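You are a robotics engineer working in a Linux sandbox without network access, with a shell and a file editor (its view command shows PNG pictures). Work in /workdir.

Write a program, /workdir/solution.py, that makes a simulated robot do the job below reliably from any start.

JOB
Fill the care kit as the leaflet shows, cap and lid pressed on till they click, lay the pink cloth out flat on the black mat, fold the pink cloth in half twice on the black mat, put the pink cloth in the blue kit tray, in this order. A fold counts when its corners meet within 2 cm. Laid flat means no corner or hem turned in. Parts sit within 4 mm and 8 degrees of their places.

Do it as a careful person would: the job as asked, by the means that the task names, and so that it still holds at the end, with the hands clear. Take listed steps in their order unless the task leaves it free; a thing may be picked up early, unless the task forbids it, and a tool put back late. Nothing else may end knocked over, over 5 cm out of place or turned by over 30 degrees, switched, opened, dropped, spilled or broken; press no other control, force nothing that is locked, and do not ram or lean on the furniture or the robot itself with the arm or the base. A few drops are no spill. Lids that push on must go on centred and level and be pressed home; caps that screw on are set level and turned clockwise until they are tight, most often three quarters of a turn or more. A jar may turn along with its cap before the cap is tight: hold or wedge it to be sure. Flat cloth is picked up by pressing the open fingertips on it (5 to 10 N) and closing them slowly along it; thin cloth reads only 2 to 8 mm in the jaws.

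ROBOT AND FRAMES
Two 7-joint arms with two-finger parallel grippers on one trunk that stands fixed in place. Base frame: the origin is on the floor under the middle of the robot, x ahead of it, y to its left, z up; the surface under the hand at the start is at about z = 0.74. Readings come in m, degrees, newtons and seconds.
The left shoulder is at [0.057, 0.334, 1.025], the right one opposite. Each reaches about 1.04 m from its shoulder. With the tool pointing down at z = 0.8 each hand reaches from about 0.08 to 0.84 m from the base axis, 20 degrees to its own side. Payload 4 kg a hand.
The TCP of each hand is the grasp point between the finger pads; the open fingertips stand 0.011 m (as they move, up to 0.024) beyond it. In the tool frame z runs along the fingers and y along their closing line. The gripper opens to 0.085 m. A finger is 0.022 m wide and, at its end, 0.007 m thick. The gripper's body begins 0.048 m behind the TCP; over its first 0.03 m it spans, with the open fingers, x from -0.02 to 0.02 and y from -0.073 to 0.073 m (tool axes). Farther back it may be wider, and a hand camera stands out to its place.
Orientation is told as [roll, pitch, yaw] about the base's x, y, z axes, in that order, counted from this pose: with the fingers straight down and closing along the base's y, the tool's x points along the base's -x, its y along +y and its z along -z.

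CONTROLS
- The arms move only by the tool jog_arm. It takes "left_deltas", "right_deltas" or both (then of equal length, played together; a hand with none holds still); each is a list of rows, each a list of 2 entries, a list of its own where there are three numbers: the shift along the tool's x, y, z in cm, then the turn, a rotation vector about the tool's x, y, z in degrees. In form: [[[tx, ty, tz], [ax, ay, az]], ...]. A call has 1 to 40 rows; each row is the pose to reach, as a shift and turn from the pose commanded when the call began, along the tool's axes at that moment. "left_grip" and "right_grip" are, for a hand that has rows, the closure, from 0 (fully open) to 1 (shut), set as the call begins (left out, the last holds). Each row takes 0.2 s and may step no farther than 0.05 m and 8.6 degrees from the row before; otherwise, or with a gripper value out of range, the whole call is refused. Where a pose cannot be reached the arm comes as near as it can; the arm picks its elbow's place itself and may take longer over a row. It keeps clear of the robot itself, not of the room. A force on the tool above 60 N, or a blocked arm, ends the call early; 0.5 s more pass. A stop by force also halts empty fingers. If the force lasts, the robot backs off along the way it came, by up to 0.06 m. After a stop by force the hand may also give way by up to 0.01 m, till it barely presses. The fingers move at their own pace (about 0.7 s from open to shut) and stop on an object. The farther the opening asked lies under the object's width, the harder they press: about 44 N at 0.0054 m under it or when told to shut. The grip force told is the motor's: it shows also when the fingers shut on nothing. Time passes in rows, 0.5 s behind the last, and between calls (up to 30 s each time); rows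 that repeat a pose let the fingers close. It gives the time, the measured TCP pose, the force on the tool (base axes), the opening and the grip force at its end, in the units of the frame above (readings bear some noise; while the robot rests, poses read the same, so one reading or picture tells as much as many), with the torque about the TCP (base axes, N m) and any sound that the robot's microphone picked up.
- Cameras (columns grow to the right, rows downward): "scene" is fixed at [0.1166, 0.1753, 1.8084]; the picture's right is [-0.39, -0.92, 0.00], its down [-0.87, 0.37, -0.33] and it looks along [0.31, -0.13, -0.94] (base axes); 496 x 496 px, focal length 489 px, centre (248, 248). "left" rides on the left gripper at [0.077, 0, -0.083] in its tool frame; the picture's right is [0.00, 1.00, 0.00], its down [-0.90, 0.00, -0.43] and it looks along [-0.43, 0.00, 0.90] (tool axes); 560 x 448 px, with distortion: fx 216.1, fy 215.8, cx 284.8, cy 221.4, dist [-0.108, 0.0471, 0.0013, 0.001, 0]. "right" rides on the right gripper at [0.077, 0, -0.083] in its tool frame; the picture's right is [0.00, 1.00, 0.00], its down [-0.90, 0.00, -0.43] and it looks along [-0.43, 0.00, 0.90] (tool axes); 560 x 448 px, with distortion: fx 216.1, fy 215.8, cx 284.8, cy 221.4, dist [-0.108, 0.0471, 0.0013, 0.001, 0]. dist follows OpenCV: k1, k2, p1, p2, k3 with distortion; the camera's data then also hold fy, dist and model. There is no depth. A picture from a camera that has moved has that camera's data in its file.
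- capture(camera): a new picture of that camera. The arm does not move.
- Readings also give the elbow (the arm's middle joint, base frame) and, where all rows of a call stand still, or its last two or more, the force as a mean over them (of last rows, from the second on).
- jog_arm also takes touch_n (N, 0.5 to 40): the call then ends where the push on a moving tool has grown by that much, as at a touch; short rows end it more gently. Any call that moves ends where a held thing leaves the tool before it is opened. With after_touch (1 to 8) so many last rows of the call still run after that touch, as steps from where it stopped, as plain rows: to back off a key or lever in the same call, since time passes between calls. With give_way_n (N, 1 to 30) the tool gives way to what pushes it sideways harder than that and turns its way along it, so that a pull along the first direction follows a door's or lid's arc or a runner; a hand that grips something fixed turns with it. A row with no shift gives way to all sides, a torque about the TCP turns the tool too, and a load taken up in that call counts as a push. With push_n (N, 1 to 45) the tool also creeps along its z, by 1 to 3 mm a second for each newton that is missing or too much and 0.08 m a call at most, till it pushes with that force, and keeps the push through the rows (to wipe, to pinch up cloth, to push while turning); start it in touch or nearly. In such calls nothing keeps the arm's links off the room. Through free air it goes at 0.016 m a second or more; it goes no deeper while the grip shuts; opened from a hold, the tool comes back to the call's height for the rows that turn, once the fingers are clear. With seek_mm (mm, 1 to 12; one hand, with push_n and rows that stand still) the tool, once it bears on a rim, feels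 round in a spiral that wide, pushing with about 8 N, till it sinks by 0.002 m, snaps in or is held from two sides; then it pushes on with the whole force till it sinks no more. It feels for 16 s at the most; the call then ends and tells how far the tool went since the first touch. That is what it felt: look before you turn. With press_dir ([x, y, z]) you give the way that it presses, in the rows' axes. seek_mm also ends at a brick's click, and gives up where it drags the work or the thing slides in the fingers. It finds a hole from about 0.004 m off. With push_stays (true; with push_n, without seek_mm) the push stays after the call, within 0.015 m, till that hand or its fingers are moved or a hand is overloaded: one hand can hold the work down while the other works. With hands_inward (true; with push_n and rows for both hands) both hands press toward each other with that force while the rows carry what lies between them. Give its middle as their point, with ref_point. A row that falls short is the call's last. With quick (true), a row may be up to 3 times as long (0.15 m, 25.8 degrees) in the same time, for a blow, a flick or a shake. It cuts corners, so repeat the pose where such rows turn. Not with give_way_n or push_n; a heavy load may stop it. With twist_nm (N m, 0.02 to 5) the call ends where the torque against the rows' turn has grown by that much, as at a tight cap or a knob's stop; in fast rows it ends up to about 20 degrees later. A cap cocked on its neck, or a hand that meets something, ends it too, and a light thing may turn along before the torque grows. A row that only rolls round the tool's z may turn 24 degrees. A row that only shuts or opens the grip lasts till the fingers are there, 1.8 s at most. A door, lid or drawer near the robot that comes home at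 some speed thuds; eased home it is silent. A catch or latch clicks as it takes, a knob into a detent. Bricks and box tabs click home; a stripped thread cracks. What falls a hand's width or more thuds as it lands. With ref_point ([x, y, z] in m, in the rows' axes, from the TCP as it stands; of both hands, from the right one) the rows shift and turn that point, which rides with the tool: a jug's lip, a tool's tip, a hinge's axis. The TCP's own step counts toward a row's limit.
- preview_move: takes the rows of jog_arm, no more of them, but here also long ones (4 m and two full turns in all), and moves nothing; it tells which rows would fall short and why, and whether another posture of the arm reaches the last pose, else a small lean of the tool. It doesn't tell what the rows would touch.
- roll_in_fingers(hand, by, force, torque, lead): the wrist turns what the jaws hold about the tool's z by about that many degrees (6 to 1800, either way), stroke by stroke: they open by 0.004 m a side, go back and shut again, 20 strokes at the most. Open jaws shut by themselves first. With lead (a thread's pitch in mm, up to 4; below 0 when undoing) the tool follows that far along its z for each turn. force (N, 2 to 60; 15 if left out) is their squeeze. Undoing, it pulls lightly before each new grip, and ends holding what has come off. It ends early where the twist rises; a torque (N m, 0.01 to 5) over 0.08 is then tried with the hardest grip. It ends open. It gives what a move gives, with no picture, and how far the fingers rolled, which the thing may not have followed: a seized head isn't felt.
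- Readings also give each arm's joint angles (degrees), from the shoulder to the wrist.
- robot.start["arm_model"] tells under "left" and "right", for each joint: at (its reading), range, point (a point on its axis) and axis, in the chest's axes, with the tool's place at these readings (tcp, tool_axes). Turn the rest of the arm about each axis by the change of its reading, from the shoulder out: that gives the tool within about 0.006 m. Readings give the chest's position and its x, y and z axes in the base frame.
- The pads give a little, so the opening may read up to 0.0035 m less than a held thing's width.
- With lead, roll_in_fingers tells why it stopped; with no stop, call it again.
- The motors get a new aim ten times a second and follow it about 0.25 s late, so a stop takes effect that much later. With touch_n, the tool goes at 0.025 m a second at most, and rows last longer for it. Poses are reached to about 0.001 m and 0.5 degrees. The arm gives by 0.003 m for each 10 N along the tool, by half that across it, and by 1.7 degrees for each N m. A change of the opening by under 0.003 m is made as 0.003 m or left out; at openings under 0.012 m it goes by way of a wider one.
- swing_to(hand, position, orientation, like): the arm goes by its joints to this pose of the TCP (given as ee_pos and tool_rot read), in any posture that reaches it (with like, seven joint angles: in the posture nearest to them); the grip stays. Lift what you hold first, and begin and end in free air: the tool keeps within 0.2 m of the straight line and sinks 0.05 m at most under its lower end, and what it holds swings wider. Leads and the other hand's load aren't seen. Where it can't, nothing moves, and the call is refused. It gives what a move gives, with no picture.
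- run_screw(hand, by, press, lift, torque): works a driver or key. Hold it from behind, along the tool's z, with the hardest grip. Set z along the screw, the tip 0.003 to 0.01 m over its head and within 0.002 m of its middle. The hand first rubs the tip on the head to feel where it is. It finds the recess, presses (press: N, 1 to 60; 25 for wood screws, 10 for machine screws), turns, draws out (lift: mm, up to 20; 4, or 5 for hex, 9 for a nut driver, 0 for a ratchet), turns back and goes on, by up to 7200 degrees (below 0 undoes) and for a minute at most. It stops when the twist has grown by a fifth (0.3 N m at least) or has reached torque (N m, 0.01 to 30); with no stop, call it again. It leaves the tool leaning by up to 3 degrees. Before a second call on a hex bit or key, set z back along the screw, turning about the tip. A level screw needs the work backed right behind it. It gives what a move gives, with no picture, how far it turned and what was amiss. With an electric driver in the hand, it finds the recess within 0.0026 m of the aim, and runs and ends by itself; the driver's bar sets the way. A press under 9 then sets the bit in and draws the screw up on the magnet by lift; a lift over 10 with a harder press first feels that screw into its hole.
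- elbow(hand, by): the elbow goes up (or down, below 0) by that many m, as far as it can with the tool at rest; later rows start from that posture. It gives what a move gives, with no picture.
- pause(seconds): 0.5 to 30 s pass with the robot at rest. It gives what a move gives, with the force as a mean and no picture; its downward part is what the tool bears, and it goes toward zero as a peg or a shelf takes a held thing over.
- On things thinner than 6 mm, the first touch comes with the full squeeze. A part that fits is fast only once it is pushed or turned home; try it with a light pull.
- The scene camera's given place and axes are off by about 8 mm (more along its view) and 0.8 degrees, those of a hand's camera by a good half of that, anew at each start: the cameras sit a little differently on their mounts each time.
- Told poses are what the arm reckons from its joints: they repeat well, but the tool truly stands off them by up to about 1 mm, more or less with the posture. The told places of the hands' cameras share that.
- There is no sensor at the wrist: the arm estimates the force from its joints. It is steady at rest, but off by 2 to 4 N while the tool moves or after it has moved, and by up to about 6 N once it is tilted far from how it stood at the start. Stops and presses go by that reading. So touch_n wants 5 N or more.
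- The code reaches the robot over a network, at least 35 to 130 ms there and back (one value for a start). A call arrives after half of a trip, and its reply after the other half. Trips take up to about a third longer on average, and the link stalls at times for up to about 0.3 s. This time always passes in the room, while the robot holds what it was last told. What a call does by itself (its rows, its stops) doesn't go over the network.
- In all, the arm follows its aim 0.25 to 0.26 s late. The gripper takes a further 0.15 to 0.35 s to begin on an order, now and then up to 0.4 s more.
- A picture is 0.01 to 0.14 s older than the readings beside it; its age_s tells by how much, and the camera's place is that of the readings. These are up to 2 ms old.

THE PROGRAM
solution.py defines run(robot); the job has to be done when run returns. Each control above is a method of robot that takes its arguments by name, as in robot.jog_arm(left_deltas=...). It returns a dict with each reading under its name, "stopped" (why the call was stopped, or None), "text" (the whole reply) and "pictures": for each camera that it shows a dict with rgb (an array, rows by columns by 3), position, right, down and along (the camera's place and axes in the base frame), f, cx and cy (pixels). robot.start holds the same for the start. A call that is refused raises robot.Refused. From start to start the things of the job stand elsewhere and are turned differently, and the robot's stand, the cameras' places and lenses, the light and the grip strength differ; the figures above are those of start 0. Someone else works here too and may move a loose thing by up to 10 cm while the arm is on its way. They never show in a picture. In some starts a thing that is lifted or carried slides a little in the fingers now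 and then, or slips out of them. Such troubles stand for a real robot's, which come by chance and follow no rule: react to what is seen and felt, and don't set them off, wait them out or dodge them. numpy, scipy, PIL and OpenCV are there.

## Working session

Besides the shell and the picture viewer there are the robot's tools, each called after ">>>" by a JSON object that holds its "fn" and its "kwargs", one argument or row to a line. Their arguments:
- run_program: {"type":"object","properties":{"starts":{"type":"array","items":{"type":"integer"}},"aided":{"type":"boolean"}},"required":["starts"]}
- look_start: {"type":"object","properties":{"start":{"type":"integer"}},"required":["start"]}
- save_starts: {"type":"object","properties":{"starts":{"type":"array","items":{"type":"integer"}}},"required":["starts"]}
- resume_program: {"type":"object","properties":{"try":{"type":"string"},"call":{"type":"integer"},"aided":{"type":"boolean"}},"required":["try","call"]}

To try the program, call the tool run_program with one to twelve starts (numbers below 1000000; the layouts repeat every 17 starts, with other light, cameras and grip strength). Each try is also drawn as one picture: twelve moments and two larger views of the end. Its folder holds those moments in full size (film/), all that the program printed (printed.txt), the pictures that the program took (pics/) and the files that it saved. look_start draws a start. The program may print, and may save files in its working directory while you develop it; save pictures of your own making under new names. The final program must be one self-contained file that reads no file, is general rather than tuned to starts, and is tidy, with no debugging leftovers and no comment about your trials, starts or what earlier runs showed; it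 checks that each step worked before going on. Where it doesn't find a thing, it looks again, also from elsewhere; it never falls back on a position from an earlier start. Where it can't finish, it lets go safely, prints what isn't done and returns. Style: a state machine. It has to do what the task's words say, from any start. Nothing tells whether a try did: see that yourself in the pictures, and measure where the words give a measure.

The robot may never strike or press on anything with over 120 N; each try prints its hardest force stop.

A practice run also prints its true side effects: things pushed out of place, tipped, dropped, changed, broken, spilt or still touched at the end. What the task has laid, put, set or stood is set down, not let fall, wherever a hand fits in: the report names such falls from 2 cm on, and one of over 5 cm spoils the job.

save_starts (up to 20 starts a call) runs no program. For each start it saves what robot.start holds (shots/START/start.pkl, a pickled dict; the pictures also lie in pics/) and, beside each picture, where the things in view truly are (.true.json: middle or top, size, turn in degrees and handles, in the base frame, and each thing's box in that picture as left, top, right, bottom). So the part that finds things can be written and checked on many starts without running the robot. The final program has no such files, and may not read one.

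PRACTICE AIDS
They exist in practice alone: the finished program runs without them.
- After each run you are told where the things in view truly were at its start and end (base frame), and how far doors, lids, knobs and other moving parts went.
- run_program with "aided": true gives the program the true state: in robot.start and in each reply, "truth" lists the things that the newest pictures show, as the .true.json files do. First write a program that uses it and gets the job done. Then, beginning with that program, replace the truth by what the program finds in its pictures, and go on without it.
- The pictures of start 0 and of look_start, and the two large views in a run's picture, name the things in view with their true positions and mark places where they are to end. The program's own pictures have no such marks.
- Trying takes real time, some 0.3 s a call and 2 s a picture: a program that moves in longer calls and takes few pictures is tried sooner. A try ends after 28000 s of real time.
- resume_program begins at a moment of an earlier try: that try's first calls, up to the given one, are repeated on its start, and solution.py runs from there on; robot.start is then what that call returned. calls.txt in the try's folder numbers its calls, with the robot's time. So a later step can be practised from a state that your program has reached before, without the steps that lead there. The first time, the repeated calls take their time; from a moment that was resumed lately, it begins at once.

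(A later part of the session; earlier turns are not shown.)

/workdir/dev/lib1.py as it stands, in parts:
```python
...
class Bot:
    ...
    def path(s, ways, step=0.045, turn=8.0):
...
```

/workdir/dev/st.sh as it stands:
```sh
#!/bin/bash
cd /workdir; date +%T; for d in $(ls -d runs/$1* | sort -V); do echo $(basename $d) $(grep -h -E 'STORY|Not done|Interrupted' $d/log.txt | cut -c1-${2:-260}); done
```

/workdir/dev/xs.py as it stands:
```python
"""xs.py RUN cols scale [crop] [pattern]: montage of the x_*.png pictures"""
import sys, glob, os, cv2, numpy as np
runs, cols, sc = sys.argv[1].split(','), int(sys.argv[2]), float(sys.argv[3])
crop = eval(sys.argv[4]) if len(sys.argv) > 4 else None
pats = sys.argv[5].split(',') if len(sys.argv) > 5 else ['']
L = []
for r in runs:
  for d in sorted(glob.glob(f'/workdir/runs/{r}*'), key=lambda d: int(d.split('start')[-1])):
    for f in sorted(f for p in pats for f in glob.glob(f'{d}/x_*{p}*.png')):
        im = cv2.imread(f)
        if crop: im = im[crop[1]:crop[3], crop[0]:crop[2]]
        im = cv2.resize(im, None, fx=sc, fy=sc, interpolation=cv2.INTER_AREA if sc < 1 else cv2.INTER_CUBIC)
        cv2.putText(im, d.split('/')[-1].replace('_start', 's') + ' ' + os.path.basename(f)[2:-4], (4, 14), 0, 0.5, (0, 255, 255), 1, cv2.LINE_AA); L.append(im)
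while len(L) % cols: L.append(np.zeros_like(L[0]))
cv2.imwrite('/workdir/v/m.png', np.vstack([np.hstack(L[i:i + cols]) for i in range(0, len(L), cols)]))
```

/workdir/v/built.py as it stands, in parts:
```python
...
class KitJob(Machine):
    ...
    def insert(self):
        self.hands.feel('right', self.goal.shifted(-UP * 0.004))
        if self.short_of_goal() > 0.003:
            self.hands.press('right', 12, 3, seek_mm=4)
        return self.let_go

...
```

>>> {"fn": "run_program", "kwargs": {
  "starts": [1,2,7,9,10,13,15,16,4,12,6,8],
  "aided": true
}}

```text
start 1: the program ran to its end; ended at 240 s after 118 calls; force stops 0; side effects: none; picture: runs/080_start1/film.png
truly, at the start (base frame, m): blue mist bottle middle [0.64, -0.586, 0.784], turned -158.0 degrees; red dust blower middle [0.722, -0.47, 0.784], turned 14.0 degrees; silver polish tin middle [0.545, -0.452, 0.755], turned -79.0 degrees; brown dropper bottle middle [0.488, -0.604, 0.774], turned -97.0 degrees; green swab tube middle [0.77, -0.336, 0.773], turned 16.0 degrees; yellow port brush middle [0.413, -0.551, 0.77], turned 40.0 degrees; orange pump cap middle [0.761, -0.394, 0.754], turned -22.0 degrees; purple tin lid middle [0.464, -0.476, 0.745], turned 54.0 degrees; pink cloth middle [0.831, 0.167, 0.76], its own corners [[0.852, 0.05, 0.764], [0.859, 0.173, 0.743], [0.851, 0.292, 0.741], [0.747, 0.095, 0.741]], 32% lying open; black mat top [0.582, 0.08, 0.74], turned -90.0 degrees; kit case top [0.622, -0.26, 0.744], turned -90.0 degrees; black loudspeaker middle [0.555, -0.861, 0.756], turned -90.0 degrees; copper backed screen middle [0.597, -0.775, 0.754], turned -90.0 degrees; wide parts rest middle [0.597, -0.725, 0.746], turned -90.0 degrees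; pocketed middle frame middle [0.597, -0.675, 0.756], turned -90.0 degrees; blue kit tray middle [0.575, -0.26, 0.752], turned -90.0 degrees
truly, at the end (base frame, m): blue mist bottle middle [0.64, -0.586, 0.784], turned -158.0 degrees; red dust blower middle [0.722, -0.47, 0.784], turned 14.0 degrees; silver polish tin middle [0.545, -0.452, 0.755], turned -79.0 degrees; brown dropper bottle middle [0.488, -0.604, 0.774], turned -97.0 degrees; green swab tube middle [0.77, -0.336, 0.773], turned 16.0 degrees; yellow port brush middle [0.413, -0.551, 0.77], turned 40.0 degrees; orange pump cap middle [0.761, -0.394, 0.754], turned -22.0 degrees; purple tin lid middle [0.464, -0.476, 0.745], turned 54.0 degrees; pink cloth middle [0.634, 0.031, 0.749], its own corners [[0.582, 0.096, 0.741], [0.691, 0.126, 0.741], [0.526, 0.083, 0.741], [0.544, 0.06, 0.741]], 33% lying open; black mat top [0.582, 0.08, 0.74], turned -90.0 degrees; kit case top [0.622, -0.26, 0.744], turned -90.0 degrees; blue kit tray middle [0.575, -0.26, 0.752], turned -90.0 degrees

start 2: the program ran to its end; ended at 323 s after 158 calls; force stops 0; side effects: none; picture: runs/080_start2/film.png
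truly, at the start (base frame, m): blue mist bottle middle [0.28, -0.267, 0.784], turned -163.0 degrees; red dust blower middle [0.71, -0.289, 0.784], turned 144.0 degrees; silver polish tin middle [0.548, -0.338, 0.755], turned -1.0 degrees; brown dropper bottle middle [0.396, -0.37, 0.774], turned 179.0 degrees; green swab tube middle [0.798, -0.334, 0.773], turned 42.0 degrees; yellow port brush middle [0.572, -0.26, 0.77], turned -81.0 degrees; orange pump cap middle [0.325, -0.25, 0.754], turned 180.0 degrees; purple tin lid middle [0.44, -0.256, 0.745], turned -171.0 degrees; pink cloth middle [0.828, 0.313, 0.758], its own corners [[0.852, 0.198, 0.759], [0.85, 0.307, 0.741], [0.872, 0.452, 0.741], [0.739, 0.273, 0.741]], 33% lying open; black mat top [0.482, 0.23, 0.74], turned -90.0 degrees; kit case top [0.522, -0.11, 0.744], turned -90.0 degrees; blue kit tray middle [0.475, -0.11, 0.752], turned -90.0 degrees; pocketed middle frame middle [0.497, -0.525, 0.756], turned -90.0 degrees; care kit leaflet middle [0.796, -0.019, 0.873], turned -93.0 degrees; wide parts rest middle [0.497, -0.575, 0.746], turned -90.0 degrees
truly, at the end (base frame, m): blue mist bottle middle [0.28, -0.267, 0.784], turned -163.0 degrees; red dust blower middle [0.71, -0.289, 0.784], turned 144.0 degrees; silver polish tin middle [0.548, -0.338, 0.755], turned -1.0 degrees; brown dropper bottle middle [0.396, -0.37, 0.774], turned 179.0 degrees; green swab tube middle [0.798, -0.334, 0.773], turned 42.0 degrees; yellow port brush middle [0.572, -0.26, 0.77], turned -81.0 degrees; orange pump cap middle [0.325, -0.25, 0.754], turned 180.0 degrees; purple tin lid middle [0.44, -0.256, 0.745], turned -171.0 degrees; pink cloth middle [0.528, -0.092, 0.753], its own corners [[0.527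, 0.013, 0.787], [0.523, 0.012, 0.788], [0.449, -0.045, 0.745], [0.526, -0.12, 0.744]], 31% lying open; black mat top [0.482, 0.23, 0.74], turned -90.0 degrees; kit case top [0.522, -0.11, 0.744], turned -90.0 degrees; blue kit tray middle [0.475, -0.11, 0.752], turned -90.0 degrees; pocketed middle frame middle [0.497, -0.525, 0.756], turned -90.0 degrees; wide parts rest middle [0.497, -0.575, 0.746], turned -90.0 degrees; care kit leaflet middle [0.796, -0.019, 0.873], turned -93.0 degrees; copper backed screen middle [0.497, -0.625, 0.754], turned -90.0 degrees

start 7: the program ran to its end; ended at 319 s after 154 calls; force stops 0; side effects: none; picture: runs/080_start7/film.png
truly, at the start (base frame, m): blue mist bottle middle [0.324, -0.234, 0.784], turned 68.0 degrees; red dust blower middle [0.413, -0.37, 0.784], turned -85.0 degrees; silver polish tin middle [0.631, -0.389, 0.755], turned -41.0 degrees; brown dropper bottle middle [0.426, -0.211, 0.774], turned -167.0 degrees; green swab tube middle [0.523, -0.308, 0.773], turned 111.0 degrees; yellow port brush middle [0.483, -0.362, 0.77], turned 118.0 degrees; orange pump cap middle [0.473, -0.301, 0.754], turned 45.0 degrees; purple tin lid middle [0.547, -0.244, 0.745], turned 81.0 degrees; pink cloth middle [0.862, 0.345, 0.761], its own corners [[0.897, 0.233, 0.752], [0.886, 0.343, 0.741], [0.912, 0.476, 0.741], [0.768, 0.304, 0.741]], 31% lying open; black mat top [0.482, 0.28, 0.74], turned -90.0 degrees; kit case top [0.522, -0.06, 0.744], turned -90.0 degrees; blue kit tray middle [0.475, -0.06, 0.752], turned -90.0 degrees; pocketed middle frame middle [0.497, -0.475, 0.756], turned -90.0 degrees; care kit leaflet middle [0.788, -0.079, 0.873], turned -89.0 degrees; wide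 parts rest middle [0.497, -0.525, 0.746], turned -90.0 degrees; copper backed screen middle [0.497, -0.575, 0.754], turned -90.0 degrees
truly, at the end (base frame, m): blue mist bottle middle [0.324, -0.234, 0.784], turned 68.0 degrees; red dust blower middle [0.413, -0.37, 0.784], turned -85.0 degrees; silver polish tin middle [0.631, -0.389, 0.755], turned -41.0 degrees; brown dropper bottle middle [0.426, -0.211, 0.774], turned -167.0 degrees; green swab tube middle [0.523, -0.308, 0.773], turned 111.0 degrees; yellow port brush middle [0.483, -0.362, 0.77], turned 118.0 degrees; orange pump cap middle [0.473, -0.301, 0.754], turned 45.0 degrees; purple tin lid middle [0.547, -0.244, 0.745], turned 81.0 degrees; pink cloth middle [0.51, -0.073, 0.749], its own corners [[0.432, -0.007, 0.746], [0.436, -0.003, 0.746], [0.436, -0.009, 0.747], [0.444, -0.014, 0.745]], 25% lying open; black mat top [0.482, 0.28, 0.74], turned -90.0 degrees; kit case top [0.522, -0.06, 0.744], turned -90.0 degrees; blue kit tray middle [0.475, -0.06, 0.752], turned -90.0 degrees; pocketed middle frame middle [0.497, -0.475, 0.756], turned -90.0 degrees; wide parts rest middle [0.497, -0.525, 0.746], turned -90.0 degrees; copper backed screen middle [0.497, -0.575, 0.754], turned -90.0 degrees; care kit leaflet middle [0.788, -0.079, 0.873], turned -89.0 degrees

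start 9: the program ran to its end; ended at 282 s after 138 calls; force stops 0; side effects: none; picture: runs/080_start9/film.png
truly, at the start (base frame, m): blue mist bottle middle [0.585, -0.327, 0.784], turned 130.0 degrees; red dust blower middle [0.419, -0.335, 0.784], turned -43.0 degrees; silver polish tin middle [0.44, -0.427, 0.755], turned 16.0 degrees; brown dropper bottle middle [0.717, -0.26, 0.774], turned 108.0 degrees; green swab tube middle [0.771, -0.406, 0.773], turned -158.0 degrees; yellow port brush middle [0.55, -0.416, 0.77], turned 82.0 degrees; orange pump cap middle [0.81, -0.336, 0.754], turned 162.0 degrees; purple tin lid middle [0.52, -0.267, 0.745], turned -160.0 degrees; pink cloth middle [0.948, 0.308, 0.758], its own corners [[0.966, 0.176, 0.742], [0.976, 0.306, 0.741], [0.993, 0.433, 0.741], [0.859, 0.274, 0.741]], 34% lying open; black mat top [0.582, 0.23, 0.74], turned -90.0 degrees; kit case top [0.622, -0.11, 0.744], turned -90.0 degrees; blue kit tray middle [0.575, -0.11, 0.752], turned -90.0 degrees; pocketed middle frame middle [0.597, -0.525, 0.756], turned -90.0 degrees; wide parts rest middle [0.597, -0.575, 0.746], turned -90.0 degrees
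truly, at the end (base frame, m): blue mist bottle middle [0.585, -0.327, 0.784], turned 130.0 degrees; red dust blower middle [0.419, -0.335, 0.784], turned -43.0 degrees; silver polish tin middle [0.44, -0.427, 0.755], turned 16.0 degrees; brown dropper bottle middle [0.717, -0.26, 0.774], turned 108.0 degrees; green swab tube middle [0.771, -0.406, 0.773], turned -158.0 degrees; yellow port brush middle [0.55, -0.416, 0.77], turned 82.0 degrees; orange pump cap middle [0.81, -0.336, 0.754], turned 162.0 degrees; purple tin lid middle [0.52, -0.267, 0.745], turned -160.0 degrees; pink cloth middle [0.624, 0.288, 0.743], its own corners [[0.708, 0.213, 0.741], [0.824, 0.341, 0.746], [0.563, 0.481, 0.741], [0.423, 0.219, 0.741]], 90% lying open; black mat top [0.582, 0.23, 0.74], turned -90.0 degrees; kit case top [0.622, -0.11, 0.744], turned -90.0 degrees; blue kit tray middle [0.575, -0.11, 0.752], turned -90.0 degrees; pocketed middle frame middle [0.597, -0.525, 0.756], turned -90.0 degrees; wide parts rest middle [0.597, -0.575, 0.746], turned -90.0 degrees; copper backed screen middle [0.597, -0.625, 0.754], turned -90.0 degrees

start 10: the program ran to its end; ended at 253 s after 126 calls; force stops 0; side effects: none; picture: runs/080_start10/film.png
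truly, at the start (base frame, m): blue mist bottle middle [0.547, -0.444, 0.784], turned 53.0 degrees; red dust blower middle [0.597, -0.54, 0.784], turned 103.0 degrees; silver polish tin middle [0.37, -0.381, 0.755], turned 77.0 degrees; brown dropper bottle middle [0.44, -0.344, 0.774], turned -90.0 degrees; green swab tube middle [0.519, -0.361, 0.773], turned 179.0 degrees; yellow port brush middle [0.394, -0.519, 0.77], turned -75.0 degrees; orange pump cap middle [0.426, -0.392, 0.754], turned 166.0 degrees; purple tin lid middle [0.459, -0.462, 0.745], turned 105.0 degrees; pink cloth middle [0.722, 0.238, 0.76], its own corners [[0.793, 0.149, 0.759], [0.749, 0.243, 0.742], [0.746, 0.331, 0.741], [0.647, 0.175, 0.741]], 27% lying open; black mat top [0.482, 0.13, 0.74], turned -90.0 degrees; kit case top [0.522, -0.21, 0.744], turned -90.0 degrees; pocketed middle frame middle [0.497, -0.625, 0.756], turned -90.0 degrees; wide parts rest middle [0.497, -0.675, 0.746], turned -90.0 degrees; copper backed screen middle [0.497, -0.725, 0.754], turned -90.0 degrees; care kit leaflet middle [0.782, -0.197, 0.873], turned -85.0 degrees; blue kit tray middle [0.475, -0.21, 0.752], turned -90.0 degrees
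truly, at the end (base frame, m): blue mist bottle middle [0.547, -0.444, 0.784], turned 53.0 degrees; red dust blower middle [0.597, -0.54, 0.784], turned 103.0 degrees; silver polish tin middle [0.37, -0.381, 0.755], turned 77.0 degrees; brown dropper bottle middle [0.44, -0.344, 0.774], turned -90.0 degrees; green swab tube middle [0.519, -0.361, 0.773], turned 179.0 degrees; yellow port brush middle [0.394, -0.519, 0.77], turned -75.0 degrees; orange pump cap middle [0.426, -0.392, 0.754], turned 166.0 degrees; purple tin lid middle [0.459, -0.462, 0.745], turned 105.0 degrees; pink cloth middle [0.526, 0.084, 0.753], its own corners [[0.529, 0.118, 0.74], [0.568, 0.183, 0.741], [0.425, 0.133, 0.742], [0.43, 0.13, 0.741]], 31% lying open; black mat top [0.482, 0.13, 0.74], turned -90.0 degrees; kit case top [0.522, -0.21, 0.744], turned -90.0 degrees; blue kit tray middle [0.475, -0.21, 0.752], turned -90.0 degrees; pocketed middle frame middle [0.497, -0.625, 0.756], turned -90.0 degrees; wide parts rest middle [0.497, -0.675, 0.746], turned -90.0 degrees

start 13: the program ran to its end; ended at 298 s after 148 calls; force stops 0; side effects: none; picture: runs/080_start13/film.png
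truly, at the start (base frame, m): blue mist bottle middle [0.414, -0.303, 0.784], turned -168.0 degrees; red dust blower middle [0.722, -0.327, 0.784], turned 10.0 degrees; silver polish tin middle [0.465, -0.237, 0.755], turned -38.0 degrees; brown dropper bottle middle [0.58, -0.281, 0.774], turned -66.0 degrees; green swab tube middle [0.382, -0.113, 0.773], turned -156.0 degrees; yellow port brush middle [0.647, -0.263, 0.77], turned -47.0 degrees; orange pump cap middle [0.575, -0.377, 0.754], turned -152.0 degrees; purple tin lid middle [0.489, -0.345, 0.745], turned 131.0 degrees; pink cloth middle [0.9, 0.337, 0.762], its own corners [[0.965, 0.258, 0.758], [0.909, 0.336, 0.74], [0.902, 0.441, 0.758], [0.836, 0.232, 0.741]], 30% lying open; black mat top [0.582, 0.28, 0.74], turned -90.0 degrees; kit case top [0.622, -0.06, 0.744], turned -90.0 degrees; blue kit tray middle [0.575, -0.06, 0.752], turned -90.0 degrees; pocketed middle frame middle [0.597, -0.475, 0.756], turned -90.0 degrees; wide parts rest middle [0.597, -0.525, 0.746], turned -90.0 degrees; copper backed screen middle [0.597, -0.575, 0.754], turned -90.0 degrees
truly, at the end (base frame, m): blue mist bottle middle [0.414, -0.303, 0.784], turned -168.0 degrees; red dust blower middle [0.722, -0.327, 0.784], turned 10.0 degrees; silver polish tin middle [0.465, -0.237, 0.755], turned -38.0 degrees; brown dropper bottle middle [0.58, -0.281, 0.774], turned -66.0 degrees; green swab tube middle [0.382, -0.113, 0.773], turned -156.0 degrees; yellow port brush middle [0.647, -0.263, 0.77], turned -47.0 degrees; orange pump cap middle [0.575, -0.377, 0.754], turned -152.0 degrees; purple tin lid middle [0.489, -0.345, 0.745], turned 131.0 degrees; pink cloth middle [0.615, -0.066, 0.749], its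 own corners [[0.537, -0.001, 0.745], [0.542, -0.004, 0.746], [0.54, -0.002, 0.747], [0.553, 0.0, 0.745]], 26% lying open; black mat top [0.582, 0.28, 0.74], turned -90.0 degrees; kit case top [0.622, -0.06, 0.744], turned -90.0 degrees; blue kit tray middle [0.575, -0.06, 0.752], turned -90.0 degrees; care kit leaflet middle [0.873, -0.004, 0.873], turned -79.0 degrees; pocketed middle frame middle [0.597, -0.475, 0.756], turned -90.0 degrees; wide parts rest middle [0.597, -0.525, 0.746], turned -90.0 degrees; copper backed screen middle [0.597, -0.575, 0.754], turned -90.0 degrees

start 15: the program ran to its end; ended at 306 s after 148 calls; force stops 0; side effects: none; picture: runs/080_start15/film.png
truly, at the start (base frame, m): blue mist bottle middle [0.567, -0.512, 0.784], turned 21.0 degrees; red dust blower middle [0.749, -0.409, 0.784], turned 55.0 degrees; silver polish tin middle [0.517, -0.391, 0.755], turned 47.0 degrees; brown dropper bottle middle [0.45, -0.441, 0.774], turned 30.0 degrees; green swab tube middle [0.416, -0.379, 0.773], turned -53.0 degrees; yellow port brush middle [0.63, -0.512, 0.77], turned -146.0 degrees; orange pump cap middle [0.615, -0.423, 0.754], turned 147.0 degrees; purple tin lid middle [0.449, -0.509, 0.745], turned -88.0 degrees; pink cloth middle [0.945, 0.245, 0.761], its own corners [[0.934, 0.133, 0.747], [0.957, 0.246, 0.74], [0.996, 0.334, 0.749], [0.838, 0.192, 0.741]], 31% lying open; black mat top [0.582, 0.13, 0.74], turned -90.0 degrees; kit case top [0.622, -0.21, 0.744], turned -90.0 degrees; blue kit tray middle [0.575, -0.21, 0.752], turned -90.0 degrees; pocketed middle frame middle [0.597, -0.625, 0.756], turned -90.0 degrees; wide parts rest middle [0.597, -0.675, 0.746], turned -90.0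 degrees
truly, at the end (base frame, m): blue mist bottle middle [0.567, -0.512, 0.784], turned 21.0 degrees; red dust blower middle [0.749, -0.409, 0.784], turned 55.0 degrees; silver polish tin middle [0.517, -0.391, 0.755], turned 47.0 degrees; brown dropper bottle middle [0.45, -0.441, 0.774], turned 30.0 degrees; green swab tube middle [0.416, -0.379, 0.773], turned -53.0 degrees; yellow port brush middle [0.63, -0.512, 0.77], turned -146.0 degrees; orange pump cap middle [0.615, -0.423, 0.754], turned 147.0 degrees; purple tin lid middle [0.449, -0.509, 0.745], turned -88.0 degrees; pink cloth middle [0.619, -0.205, 0.748], its own corners [[0.566, -0.117, 0.745], [0.564, -0.114, 0.745], [0.543, -0.15, 0.745], [0.553, -0.15, 0.745]], 28% lying open; black mat top [0.582, 0.13, 0.74], turned -90.0 degrees; kit case top [0.622, -0.21, 0.744], turned -90.0 degrees; blue kit tray middle [0.575, -0.21, 0.752], turned -90.0 degrees; care kit leaflet middle [0.916, -0.15, 0.873], turned -91.0 degrees; pocketed middle frame middle [0.597, -0.625, 0.756], turned -90.0 degrees

start 16: the program ran to its end; ended at 298 s after 145 calls; force stops 0; side effects: none; picture: runs/080_start16/film.png
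truly, at the start (base frame, m): blue mist bottle middle [0.272, -0.573, 0.784], turned 11.0 degrees; red dust blower middle [0.515, -0.448, 0.784], turned 177.0 degrees; silver polish tin middle [0.275, -0.458, 0.755], turned -63.0 degrees; brown dropper bottle middle [0.399, -0.407, 0.774], turned 155.0 degrees; green swab tube middle [0.582, -0.399, 0.773], turned -68.0 degrees; yellow port brush middle [0.44, -0.506, 0.77], turned -65.0 degrees; orange pump cap middle [0.391, -0.458, 0.754], turned -70.0 degrees; purple tin lid middle [0.362, -0.528, 0.745], turned 7.0 degrees; pink cloth middle [0.716, 0.1, 0.761], its own corners [[0.788, 0.025, 0.748], [0.738, 0.111, 0.743], [0.696, 0.21, 0.741], [0.672, 0.021, 0.742]], 29% lying open; black mat top [0.432, 0.08, 0.74], turned -90.0 degrees; kit case top [0.472, -0.26, 0.744], turned -90.0 degrees; blue kit tray middle [0.425, -0.26, 0.752], turned -90.0 degrees; pocketed middle frame middle [0.447, -0.675, 0.756], turned -90.0 degrees; care kit leaflet middle [0.731, -0.249, 0.873], turned -84.0 degrees; wide parts rest middle [0.447, -0.725, 0.746], turned -90.0 degrees
truly, at the end (base frame, m): blue mist bottle middle [0.272, -0.573, 0.784], turned 11.0 degrees; red dust blower middle [0.515, -0.448, 0.784], turned 177.0 degrees; silver polish tin middle [0.275, -0.458, 0.755], turned -63.0 degrees; brown dropper bottle middle [0.399, -0.407, 0.774], turned 155.0 degrees; green swab tube middle [0.582, -0.399, 0.773], turned -68.0 degrees; yellow port brush middle [0.44, -0.506, 0.77], turned -65.0 degrees; orange pump cap middle [0.391, -0.458, 0.754], turned -70.0 degrees; purple tin lid middle [0.362, -0.528, 0.745], turned 7.0 degrees; pink cloth middle [0.475, -0.243, 0.757], its own corners [[0.45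, -0.141, 0.779], [0.452, -0.141, 0.78], [0.379, -0.208, 0.745], [0.448, -0.241, 0.754]], 30% lying open; black mat top [0.432, 0.08, 0.74], turned -90.0 degrees; kit case top [0.472, -0.26, 0.744], turned -90.0 degrees; blue kit tray middle [0.425, -0.26, 0.752], turned -90.0 degrees; care kit leaflet middle [0.731, -0.249, 0.873], turned -84.0 degrees; pocketed middle frame middle [0.447, -0.675, 0.756], turned -90.0 degrees; wide parts rest middle [0.447, -0.725, 0.746], turned -90.0 degrees

start 4: the program ran to its end; ended at 249 s after 121 calls; force stops 0; side effects: none; picture: runs/080_start4/film.png
truly, at the start (base frame, m): blue mist bottle middle [0.667, -0.325, 0.784], turned 26.0 degrees; red dust blower middle [0.36, -0.464, 0.784], turned -122.0 degrees; silver polish tin middle [0.509, -0.419, 0.755], turned -106.0 degrees; brown dropper bottle middle [0.722, -0.363, 0.774], turned 138.0 degrees; green swab tube middle [0.343, -0.313, 0.773], turned 98.0 degrees; yellow port brush middle [0.407, -0.317, 0.77], turned -125.0 degrees; orange pump cap middle [0.391, -0.373, 0.754], turned 13.0 degrees; purple tin lid middle [0.433, -0.427, 0.745], turned 180.0 degrees; pink cloth middle [0.724, 0.288, 0.76], its own corners [[0.809, 0.225, 0.753], [0.75, 0.307, 0.741], [0.715, 0.411, 0.741], [0.663, 0.206, 0.741]], 31% lying open; black mat top [0.432, 0.18, 0.74], turned -90.0 degrees; kit case top [0.472, -0.16, 0.744], turned -90.0 degrees; blue kit tray middle [0.425, -0.16, 0.752], turned -90.0 degrees; care kit leaflet middle [0.756, -0.023, 0.873], turned -92.0 degrees; pocketed middle frame middle [0.447, -0.575, 0.756], turned -90.0 degrees
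truly, at the end (base frame, m): blue mist bottle middle [0.667, -0.325, 0.784], turned 26.0 degrees; red dust blower middle [0.36, -0.464, 0.784], turned -122.0 degrees; silver polish tin middle [0.509, -0.419, 0.755], turned -106.0 degrees; brown dropper bottle middle [0.722, -0.363, 0.774], turned 138.0 degrees; green swab tube middle [0.343, -0.313, 0.773], turned 98.0 degrees; yellow port brush middle [0.407, -0.317, 0.77], turned -125.0 degrees; orange pump cap middle [0.391, -0.373, 0.754], turned 13.0 degrees; purple tin lid middle [0.433, -0.427, 0.745], turned 180.0 degrees; pink cloth middle [0.474, 0.132, 0.752], its own corners [[0.481, 0.168, 0.741], [0.494, 0.237, 0.741], [0.382, 0.191, 0.741], [0.39, 0.187, 0.741]], 30% lying open; black mat top [0.432, 0.18, 0.74], turned -90.0 degrees; kit case top [0.472, -0.16, 0.744], turned -90.0 degrees; pocketed middle frame middle [0.447, -0.575, 0.756], turned -90.0 degrees; wide parts rest middle [0.447, -0.625, 0.746], turned -90.0 degrees; blue kit tray middle [0.425, -0.16, 0.752], turned -90.0 degrees; copper backed screen middle [0.447, -0.675, 0.754], turned -90.0 degrees

start 12: the program ran to its end; ended at 328 s after 170 calls; force stops 0; side effects: none; picture: runs/080_start12/film.png
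truly, at the start (base frame, m): blue mist bottle middle [0.566, -0.272, 0.784], turned -126.0 degrees; red dust blower middle [0.46, -0.328, 0.784], turned 35.0 degrees; silver polish tin middle [0.444, -0.408, 0.755], turned 92.0 degrees; brown dropper bottle middle [0.299, -0.151, 0.774], turned -7.0 degrees; green swab tube middle [0.317, -0.41, 0.773], turned -74.0 degrees; yellow port brush middle [0.734, -0.315, 0.77], turned -111.0 degrees; orange pump cap middle [0.662, -0.205, 0.754], turned -152.0 degrees; purple tin lid middle [0.599, -0.349, 0.745], turned -19.0 degrees; pink cloth middle [0.851, 0.3, 0.76], its own corners [[0.894, 0.207, 0.777], [0.865, 0.294, 0.741], [0.86, 0.417, 0.741], [0.784, 0.211, 0.741]], 31% lying open; black mat top [0.482, 0.23, 0.74], turned -90.0 degrees; kit case top [0.522, -0.11, 0.744], turned -90.0 degrees; blue kit tray middle [0.475, -0.11, 0.752], turned -90.0 degrees; care kit leaflet middle [0.809, -0.058, 0.873], turned -93.0 degrees; pocketed middle frame middle [0.497, -0.525, 0.756], turned -90.0 degrees
truly, at the end (base frame, m): blue mist bottle middle [0.566, -0.272, 0.784], turned -126.0 degrees; red dust blower middle [0.46, -0.328, 0.784], turned 35.0 degrees; silver polish tin middle [0.444, -0.408, 0.755], turned 92.0 degrees; brown dropper bottle middle [0.299, -0.151, 0.774], turned -7.0 degrees; green swab tube middle [0.317, -0.41, 0.773], turned -74.0 degrees; yellow port brush middle [0.734, -0.315, 0.77], turned -111.0 degrees; orange pump cap middle [0.662, -0.205, 0.754], turned -152.0 degrees; purple tin lid middle [0.599, -0.349, 0.745], turned -19.0 degrees; pink cloth middle [0.527, -0.105, 0.755], its own corners [[0.474, -0.027, 0.745], [0.478, -0.021, 0.745], [0.445, -0.056, 0.745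], [0.471, -0.055, 0.745]], 25% lying open; black mat top [0.482, 0.23, 0.74], turned -90.0 degrees; kit case top [0.522, -0.11, 0.744], turned -90.0 degrees; blue kit tray middle [0.475, -0.11, 0.752], turned -90.0 degrees; pocketed middle frame middle [0.497, -0.525, 0.756], turned -90.0 degrees; wide parts rest middle [0.497, -0.575, 0.746], turned -90.0 degrees; copper backed screen middle [0.497, -0.625, 0.754], turned -90.0 degrees; care kit leaflet middle [0.809, -0.058, 0.873], turned -93.0 degrees

start 6: the program ran to its end; ended at 311 s after 159 calls; force stops 0; side effects: none; picture: runs/080_start6/film.png
truly, at the start (base frame, m): blue mist bottle middle [0.586, -0.287, 0.784], turned 28.0 degrees; red dust blower middle [0.652, -0.44, 0.784], turned -96.0 degrees; silver polish tin middle [0.735, -0.428, 0.755], turned 74.0 degrees; brown dropper bottle middle [0.643, -0.256, 0.774], turned -45.0 degrees; green swab tube middle [0.421, -0.387, 0.773], turned 37.0 degrees; yellow port brush middle [0.515, -0.356, 0.77], turned 163.0 degrees; orange pump cap middle [0.465, -0.431, 0.754], turned -83.0 degrees; purple tin lid middle [0.457, -0.255, 0.745], turned 7.0 degrees; pink cloth middle [0.96, 0.333, 0.761], its own corners [[1.028, 0.234, 0.753], [0.98, 0.332, 0.74], [0.984, 0.478, 0.742], [0.868, 0.281, 0.741]], 32% lying open; black mat top [0.582, 0.23, 0.74], turned -90.0 degrees; kit case top [0.622, -0.11, 0.744], turned -90.0 degrees; pocketed middle frame middle [0.597, -0.525, 0.756], turned -90.0 degrees; blue kit tray middle [0.575, -0.11, 0.752], turned -90.0 degrees; wide parts rest middle [0.597, -0.575, 0.746], turned -90.0 degrees; copper backed screen middle [0.597, -0.625, 0.754], turned -90.0 degrees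; care kit leaflet middle [0.884, -0.18, 0.873], turned -93.0 degrees
truly, at the end (base frame, m): blue mist bottle middle [0.586, -0.287, 0.784], turned 28.0 degrees; red dust blower middle [0.652, -0.44, 0.784], turned -96.0 degrees; silver polish tin middle [0.735, -0.428, 0.755], turned 74.0 degrees; brown dropper bottle middle [0.643, -0.256, 0.774], turned -45.0 degrees; green swab tube middle [0.421, -0.387, 0.773], turned 37.0 degrees; yellow port brush middle [0.515, -0.356, 0.77], turned 163.0 degrees; orange pump cap middle [0.465, -0.431, 0.754], turned -83.0 degrees; purple tin lid middle [0.457, -0.255, 0.745], turned 7.0 degrees; pink cloth middle [0.639, 0.172, 0.752], its own corners [[0.59, 0.238, 0.749], [0.661, 0.272, 0.741], [0.532, 0.235, 0.741], [0.581, 0.222, 0.741]], 31% lying open; black mat top [0.582, 0.23, 0.74], turned -90.0 degrees; kit case top [0.622, -0.11, 0.744], turned -90.0 degrees; pocketed middle frame middle [0.597, -0.525, 0.756], turned -90.0 degrees; wide parts rest middle [0.597, -0.575, 0.746], turned -90.0 degrees; copper backed screen middle [0.597, -0.625, 0.754], turned -90.0 degrees; blue kit tray middle [0.575, -0.11, 0.752], turned -90.0 degrees

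start 8: the program ran to its end; ended at 395 s after 202 calls; force stops 0; side effects: none; picture: runs/080_start8/film.png
truly, at the start (base frame, m): blue mist bottle middle [0.402, -0.414, 0.784], turned -170.0 degrees; red dust blower middle [0.828, -0.475, 0.784], turned -179.0 degrees; silver polish tin middle [0.51, -0.429, 0.755], turned 70.0 degrees; brown dropper bottle middle [0.593, -0.489, 0.774], turned 94.0 degrees; green swab tube middle [0.481, -0.512, 0.773], turned 101.0 degrees; yellow port brush middle [0.425, -0.539, 0.77], turned 131.0 degrees; orange pump cap middle [0.721, -0.572, 0.754], turned -76.0 degrees; purple tin lid middle [0.675, -0.474, 0.745], turned -156.0 degrees; pink cloth middle [0.903, 0.204, 0.759], its own corners [[0.99, 0.128, 0.76], [0.929, 0.209, 0.743], [0.917, 0.306, 0.762], [0.836, 0.125, 0.741]], 28% lying open; black mat top [0.582, 0.08, 0.74], turned -90.0 degrees; kit case top [0.622, -0.26, 0.744], turned -90.0 degrees; blue kit tray middle [0.575, -0.26, 0.752], turned -90.0 degrees; pocketed middle frame middle [0.597, -0.675, 0.756], turned -90.0 degrees
truly, at the end (base frame, m): blue mist bottle middle [0.402, -0.414, 0.784], turned -170.0 degrees; red dust blower middle [0.828, -0.475, 0.784], turned -179.0 degrees; silver polish tin middle [0.51, -0.429, 0.755], turned 70.0 degrees; brown dropper bottle middle [0.593, -0.489, 0.774], turned 94.0 degrees; green swab tube middle [0.481, -0.512, 0.773], turned 101.0 degrees; yellow port brush middle [0.425, -0.539, 0.77], turned 131.0 degrees; orange pump cap middle [0.721, -0.572, 0.754], turned -76.0 degrees; purple tin lid middle [0.675, -0.474, 0.745], turned -156.0 degrees; pink cloth middle [0.618, -0.257, 0.748], its own corners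 [[0.552, -0.172, 0.745], [0.549, -0.189, 0.746], [0.545, -0.197, 0.747], [0.554, -0.197, 0.745]], 28% lying open; black mat top [0.582, 0.08, 0.74], turned -90.0 degrees; kit case top [0.622, -0.26, 0.744], turned -90.0 degrees; blue kit tray middle [0.575, -0.26, 0.752], turned -90.0 degrees; care kit leaflet middle [0.93, -0.197, 0.873], turned -84.0 degrees
```

```bash
cd /workdir && dev/st.sh 080 400 | sed -E 's/STORY.*P([0-9.\/]+) J([0-9.\/]+) (4[89]|5[01]) /../'; python3 dev/xs.py 080 6 1.0 "(160,200,420,400)" w42,w24,lifted
```

```text
07:34:09
080_start1 STORY 29 D 76 S 89 S 94 S 97 P2.1/2.1 J2.1/2.1 47 T-B[-48,59][-2,-15] LEAN h-0.3 h-8.3 h-7.3 h-8.2 P1.7/2.3 J1.7/2.3 30 all171 [109,30][-38,-36][-56,-13] REJECTED
080_start2 ..T-B[0,3][-1,0] FLAT h-1.6 h-2.0 h0.1 P2.1/1.6 J2.1/1.6 25 all18 [-4,-1][-8,-16][-12,-9] hang F2.1 T2.1 30 all140 [-4,-1][-1,-133][-78,-58]
080_start4 ..T-B[-2,3][-1,-3] FLAT h-1.1 h-5.0 h-2.9 h-2.3 P2.0/2.0 J2.0/2.0 30 all121 [13,69][-91,19][-99,23] REJECTED
080_start6 ..T-B[-5,-4][16,-4] FLAT h1.6 h-0.5 P1.9/0.8 46 T-B[-3,-9][22,-5] h0.2 h-0.1 P1.9/1.5 J1.9/1.5 29 all134 [71,34][-9,-16][-58,-3] REJECTED
080_start7 ..T-B[0,6][-5,7] LEAN h-0.3 h-1.6 h0.1 P1.5/4.4 J1.5/4.7 24 all12 [7,4][9,-8][10,3] low F4.0 T2.1 25 all14 [4,4][12,-7][4,-2]
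080_start8 ..T-B[-1,0][8,9] LEAN h-0.3 h-5.5 h-4.3 h-3.5 P2.0/0.0 45 T-B[2,9][9,15] h-0.1 h2.4 P2.0/3.2 J2.0/3.6 22 all26 [-1,-5][23,-7][7,13] low F1.6 T1.6 26 all26 [-3,-17][2,-25][-7,-25]
080_start9 Not done: CAP STORY 33 D 33 D 60 S 60 S 63 S 79 S S 86 S 84 S 91 S
080_start10 ..T-B[1,2][-3,2] FLAT h-1.4 h-3.0 h0.1 P2.0/2.0 J2.0/2.0 31 all151 [39,65][-99,12][-104,15] REJECTED
080_start12 ..T-B[-1,4][-2,4] FLAT h-0.8 h-5.3 h0.9 P1.7/2.3 J2.1/2.3 24 all12 [-4,1][8,-2][-2,1] hang F1.7 T1.7 23 all48 [4,6][-3,-28][-29,-29]
080_start13 ..T-B[-2,8][-3,3] LEAN h-0.9 h-0.8 P2.1/2.9 J2.1/3.9 25 all15 [5,-1][14,-5][7,3] low F2.3 T2.3 24 all16 [5,-3][16,1][3,-1]
080_start15 ..T-B[-2,-1][-4,-3] FLAT h-1.1 h-4.4 h-1.4 P2.1/3.5 J2.4/3.5 23 all37 [-4,5][-7,-32][-5,4] low F2.1 T2.1 6 all42 [-2,3][-13,-33][-23,-33]
080_start16 ..T-B[-2,-7][1,-7] FLAT h-1.8 h-4.9 h-3.4 h-0.2 P2.1/2.8 J2.1/2.4 24 all39 [2,3][19,-32][10,1] hang F1.8 T1.8 30 all105 [2,0][-2,-100][-71,-67]
```

View /workdir/v/m.png

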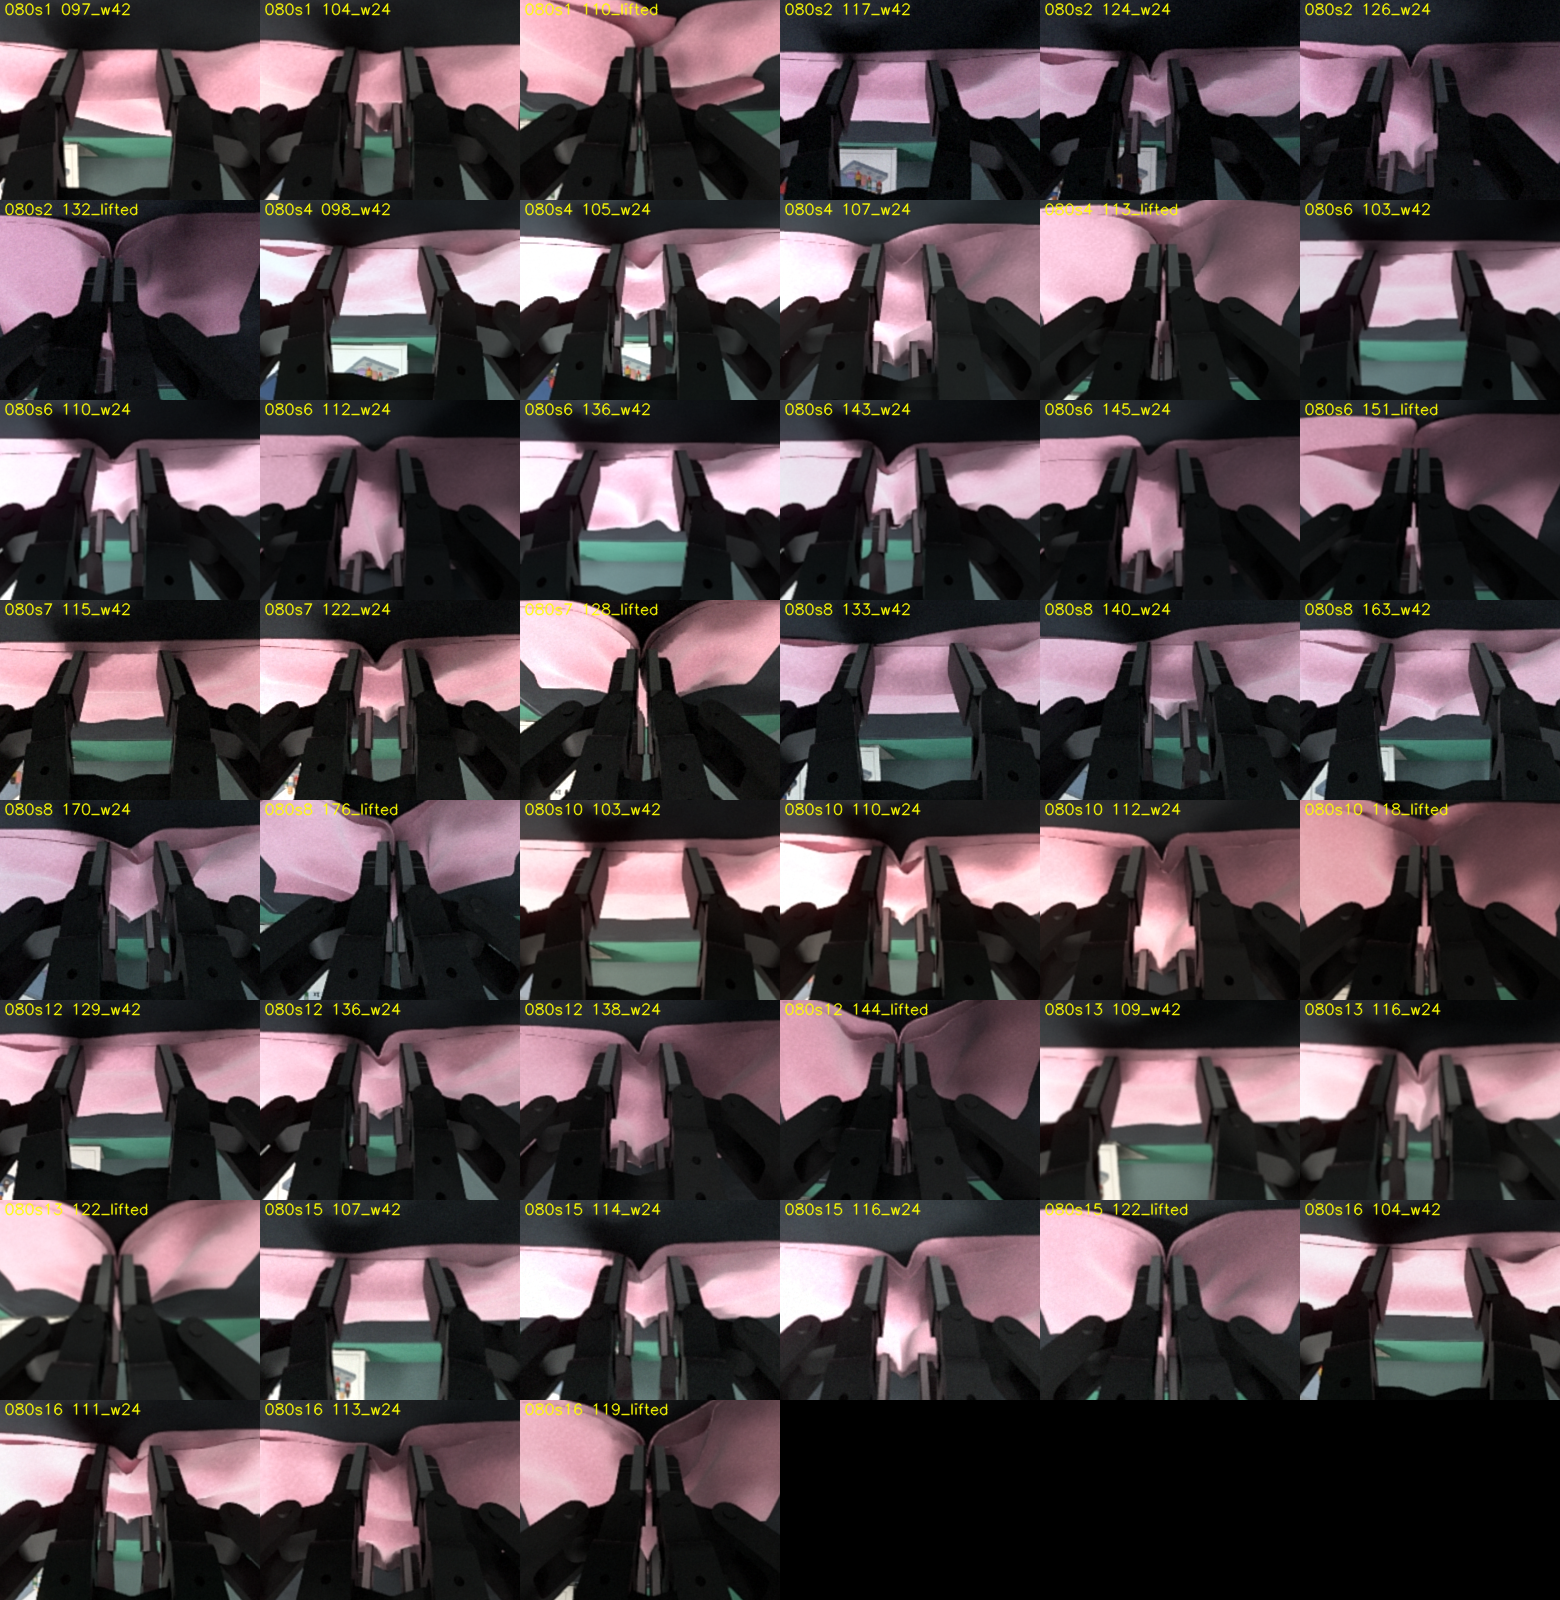

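```bash
cd /workdir && python3 dev/xs.py 080_start10,080_start4,080_start7,080_start13,080_start12 6 1.7 "(205,205,365,335)" pulled,w42,w24 && python3 - <<'EOF'
import glob,cv2,numpy as np,os
rows=[]
for s in (10,4,7,13,12,16):
    fs=sorted(glob.glob(f'/workdir/runs/080_start{s}/x_*.png'))
    pul=[f for f in fs if 'pulled' in f]; oth=[f for f in fs if 'w42' in f or 'w24' in f or 'lifted' in f]
    sel=[pul[1],pul[-1]]+oth
    if len(oth)==3: sel.insert(4,None)
    r=[]
    for f in sel:
        if f is None: r.append(np.zeros_like(r[0])); continue
        im=cv2.imread(f)[205:325,210:360]; im=cv2.resize(im,None,fx=2,fy=2,interpolation=cv2.INTER_CUBIC)
        g=200/max(1,np.percentile(im[...,2],90)); im=np.clip(im*g,0,255).astype(np.uint8)
        cv2.putText(im,f's{s} '+os.path.basename(f)[2:-4],(4,14),0,.5,(0,255,255),1,cv2.LINE_AA); r.append(im)
    rows.append(np.hstack(r))
cv2.imwrite('/workdir/v/m.png',np.vstack(rows))
EOF
```

```text
(no output)
```

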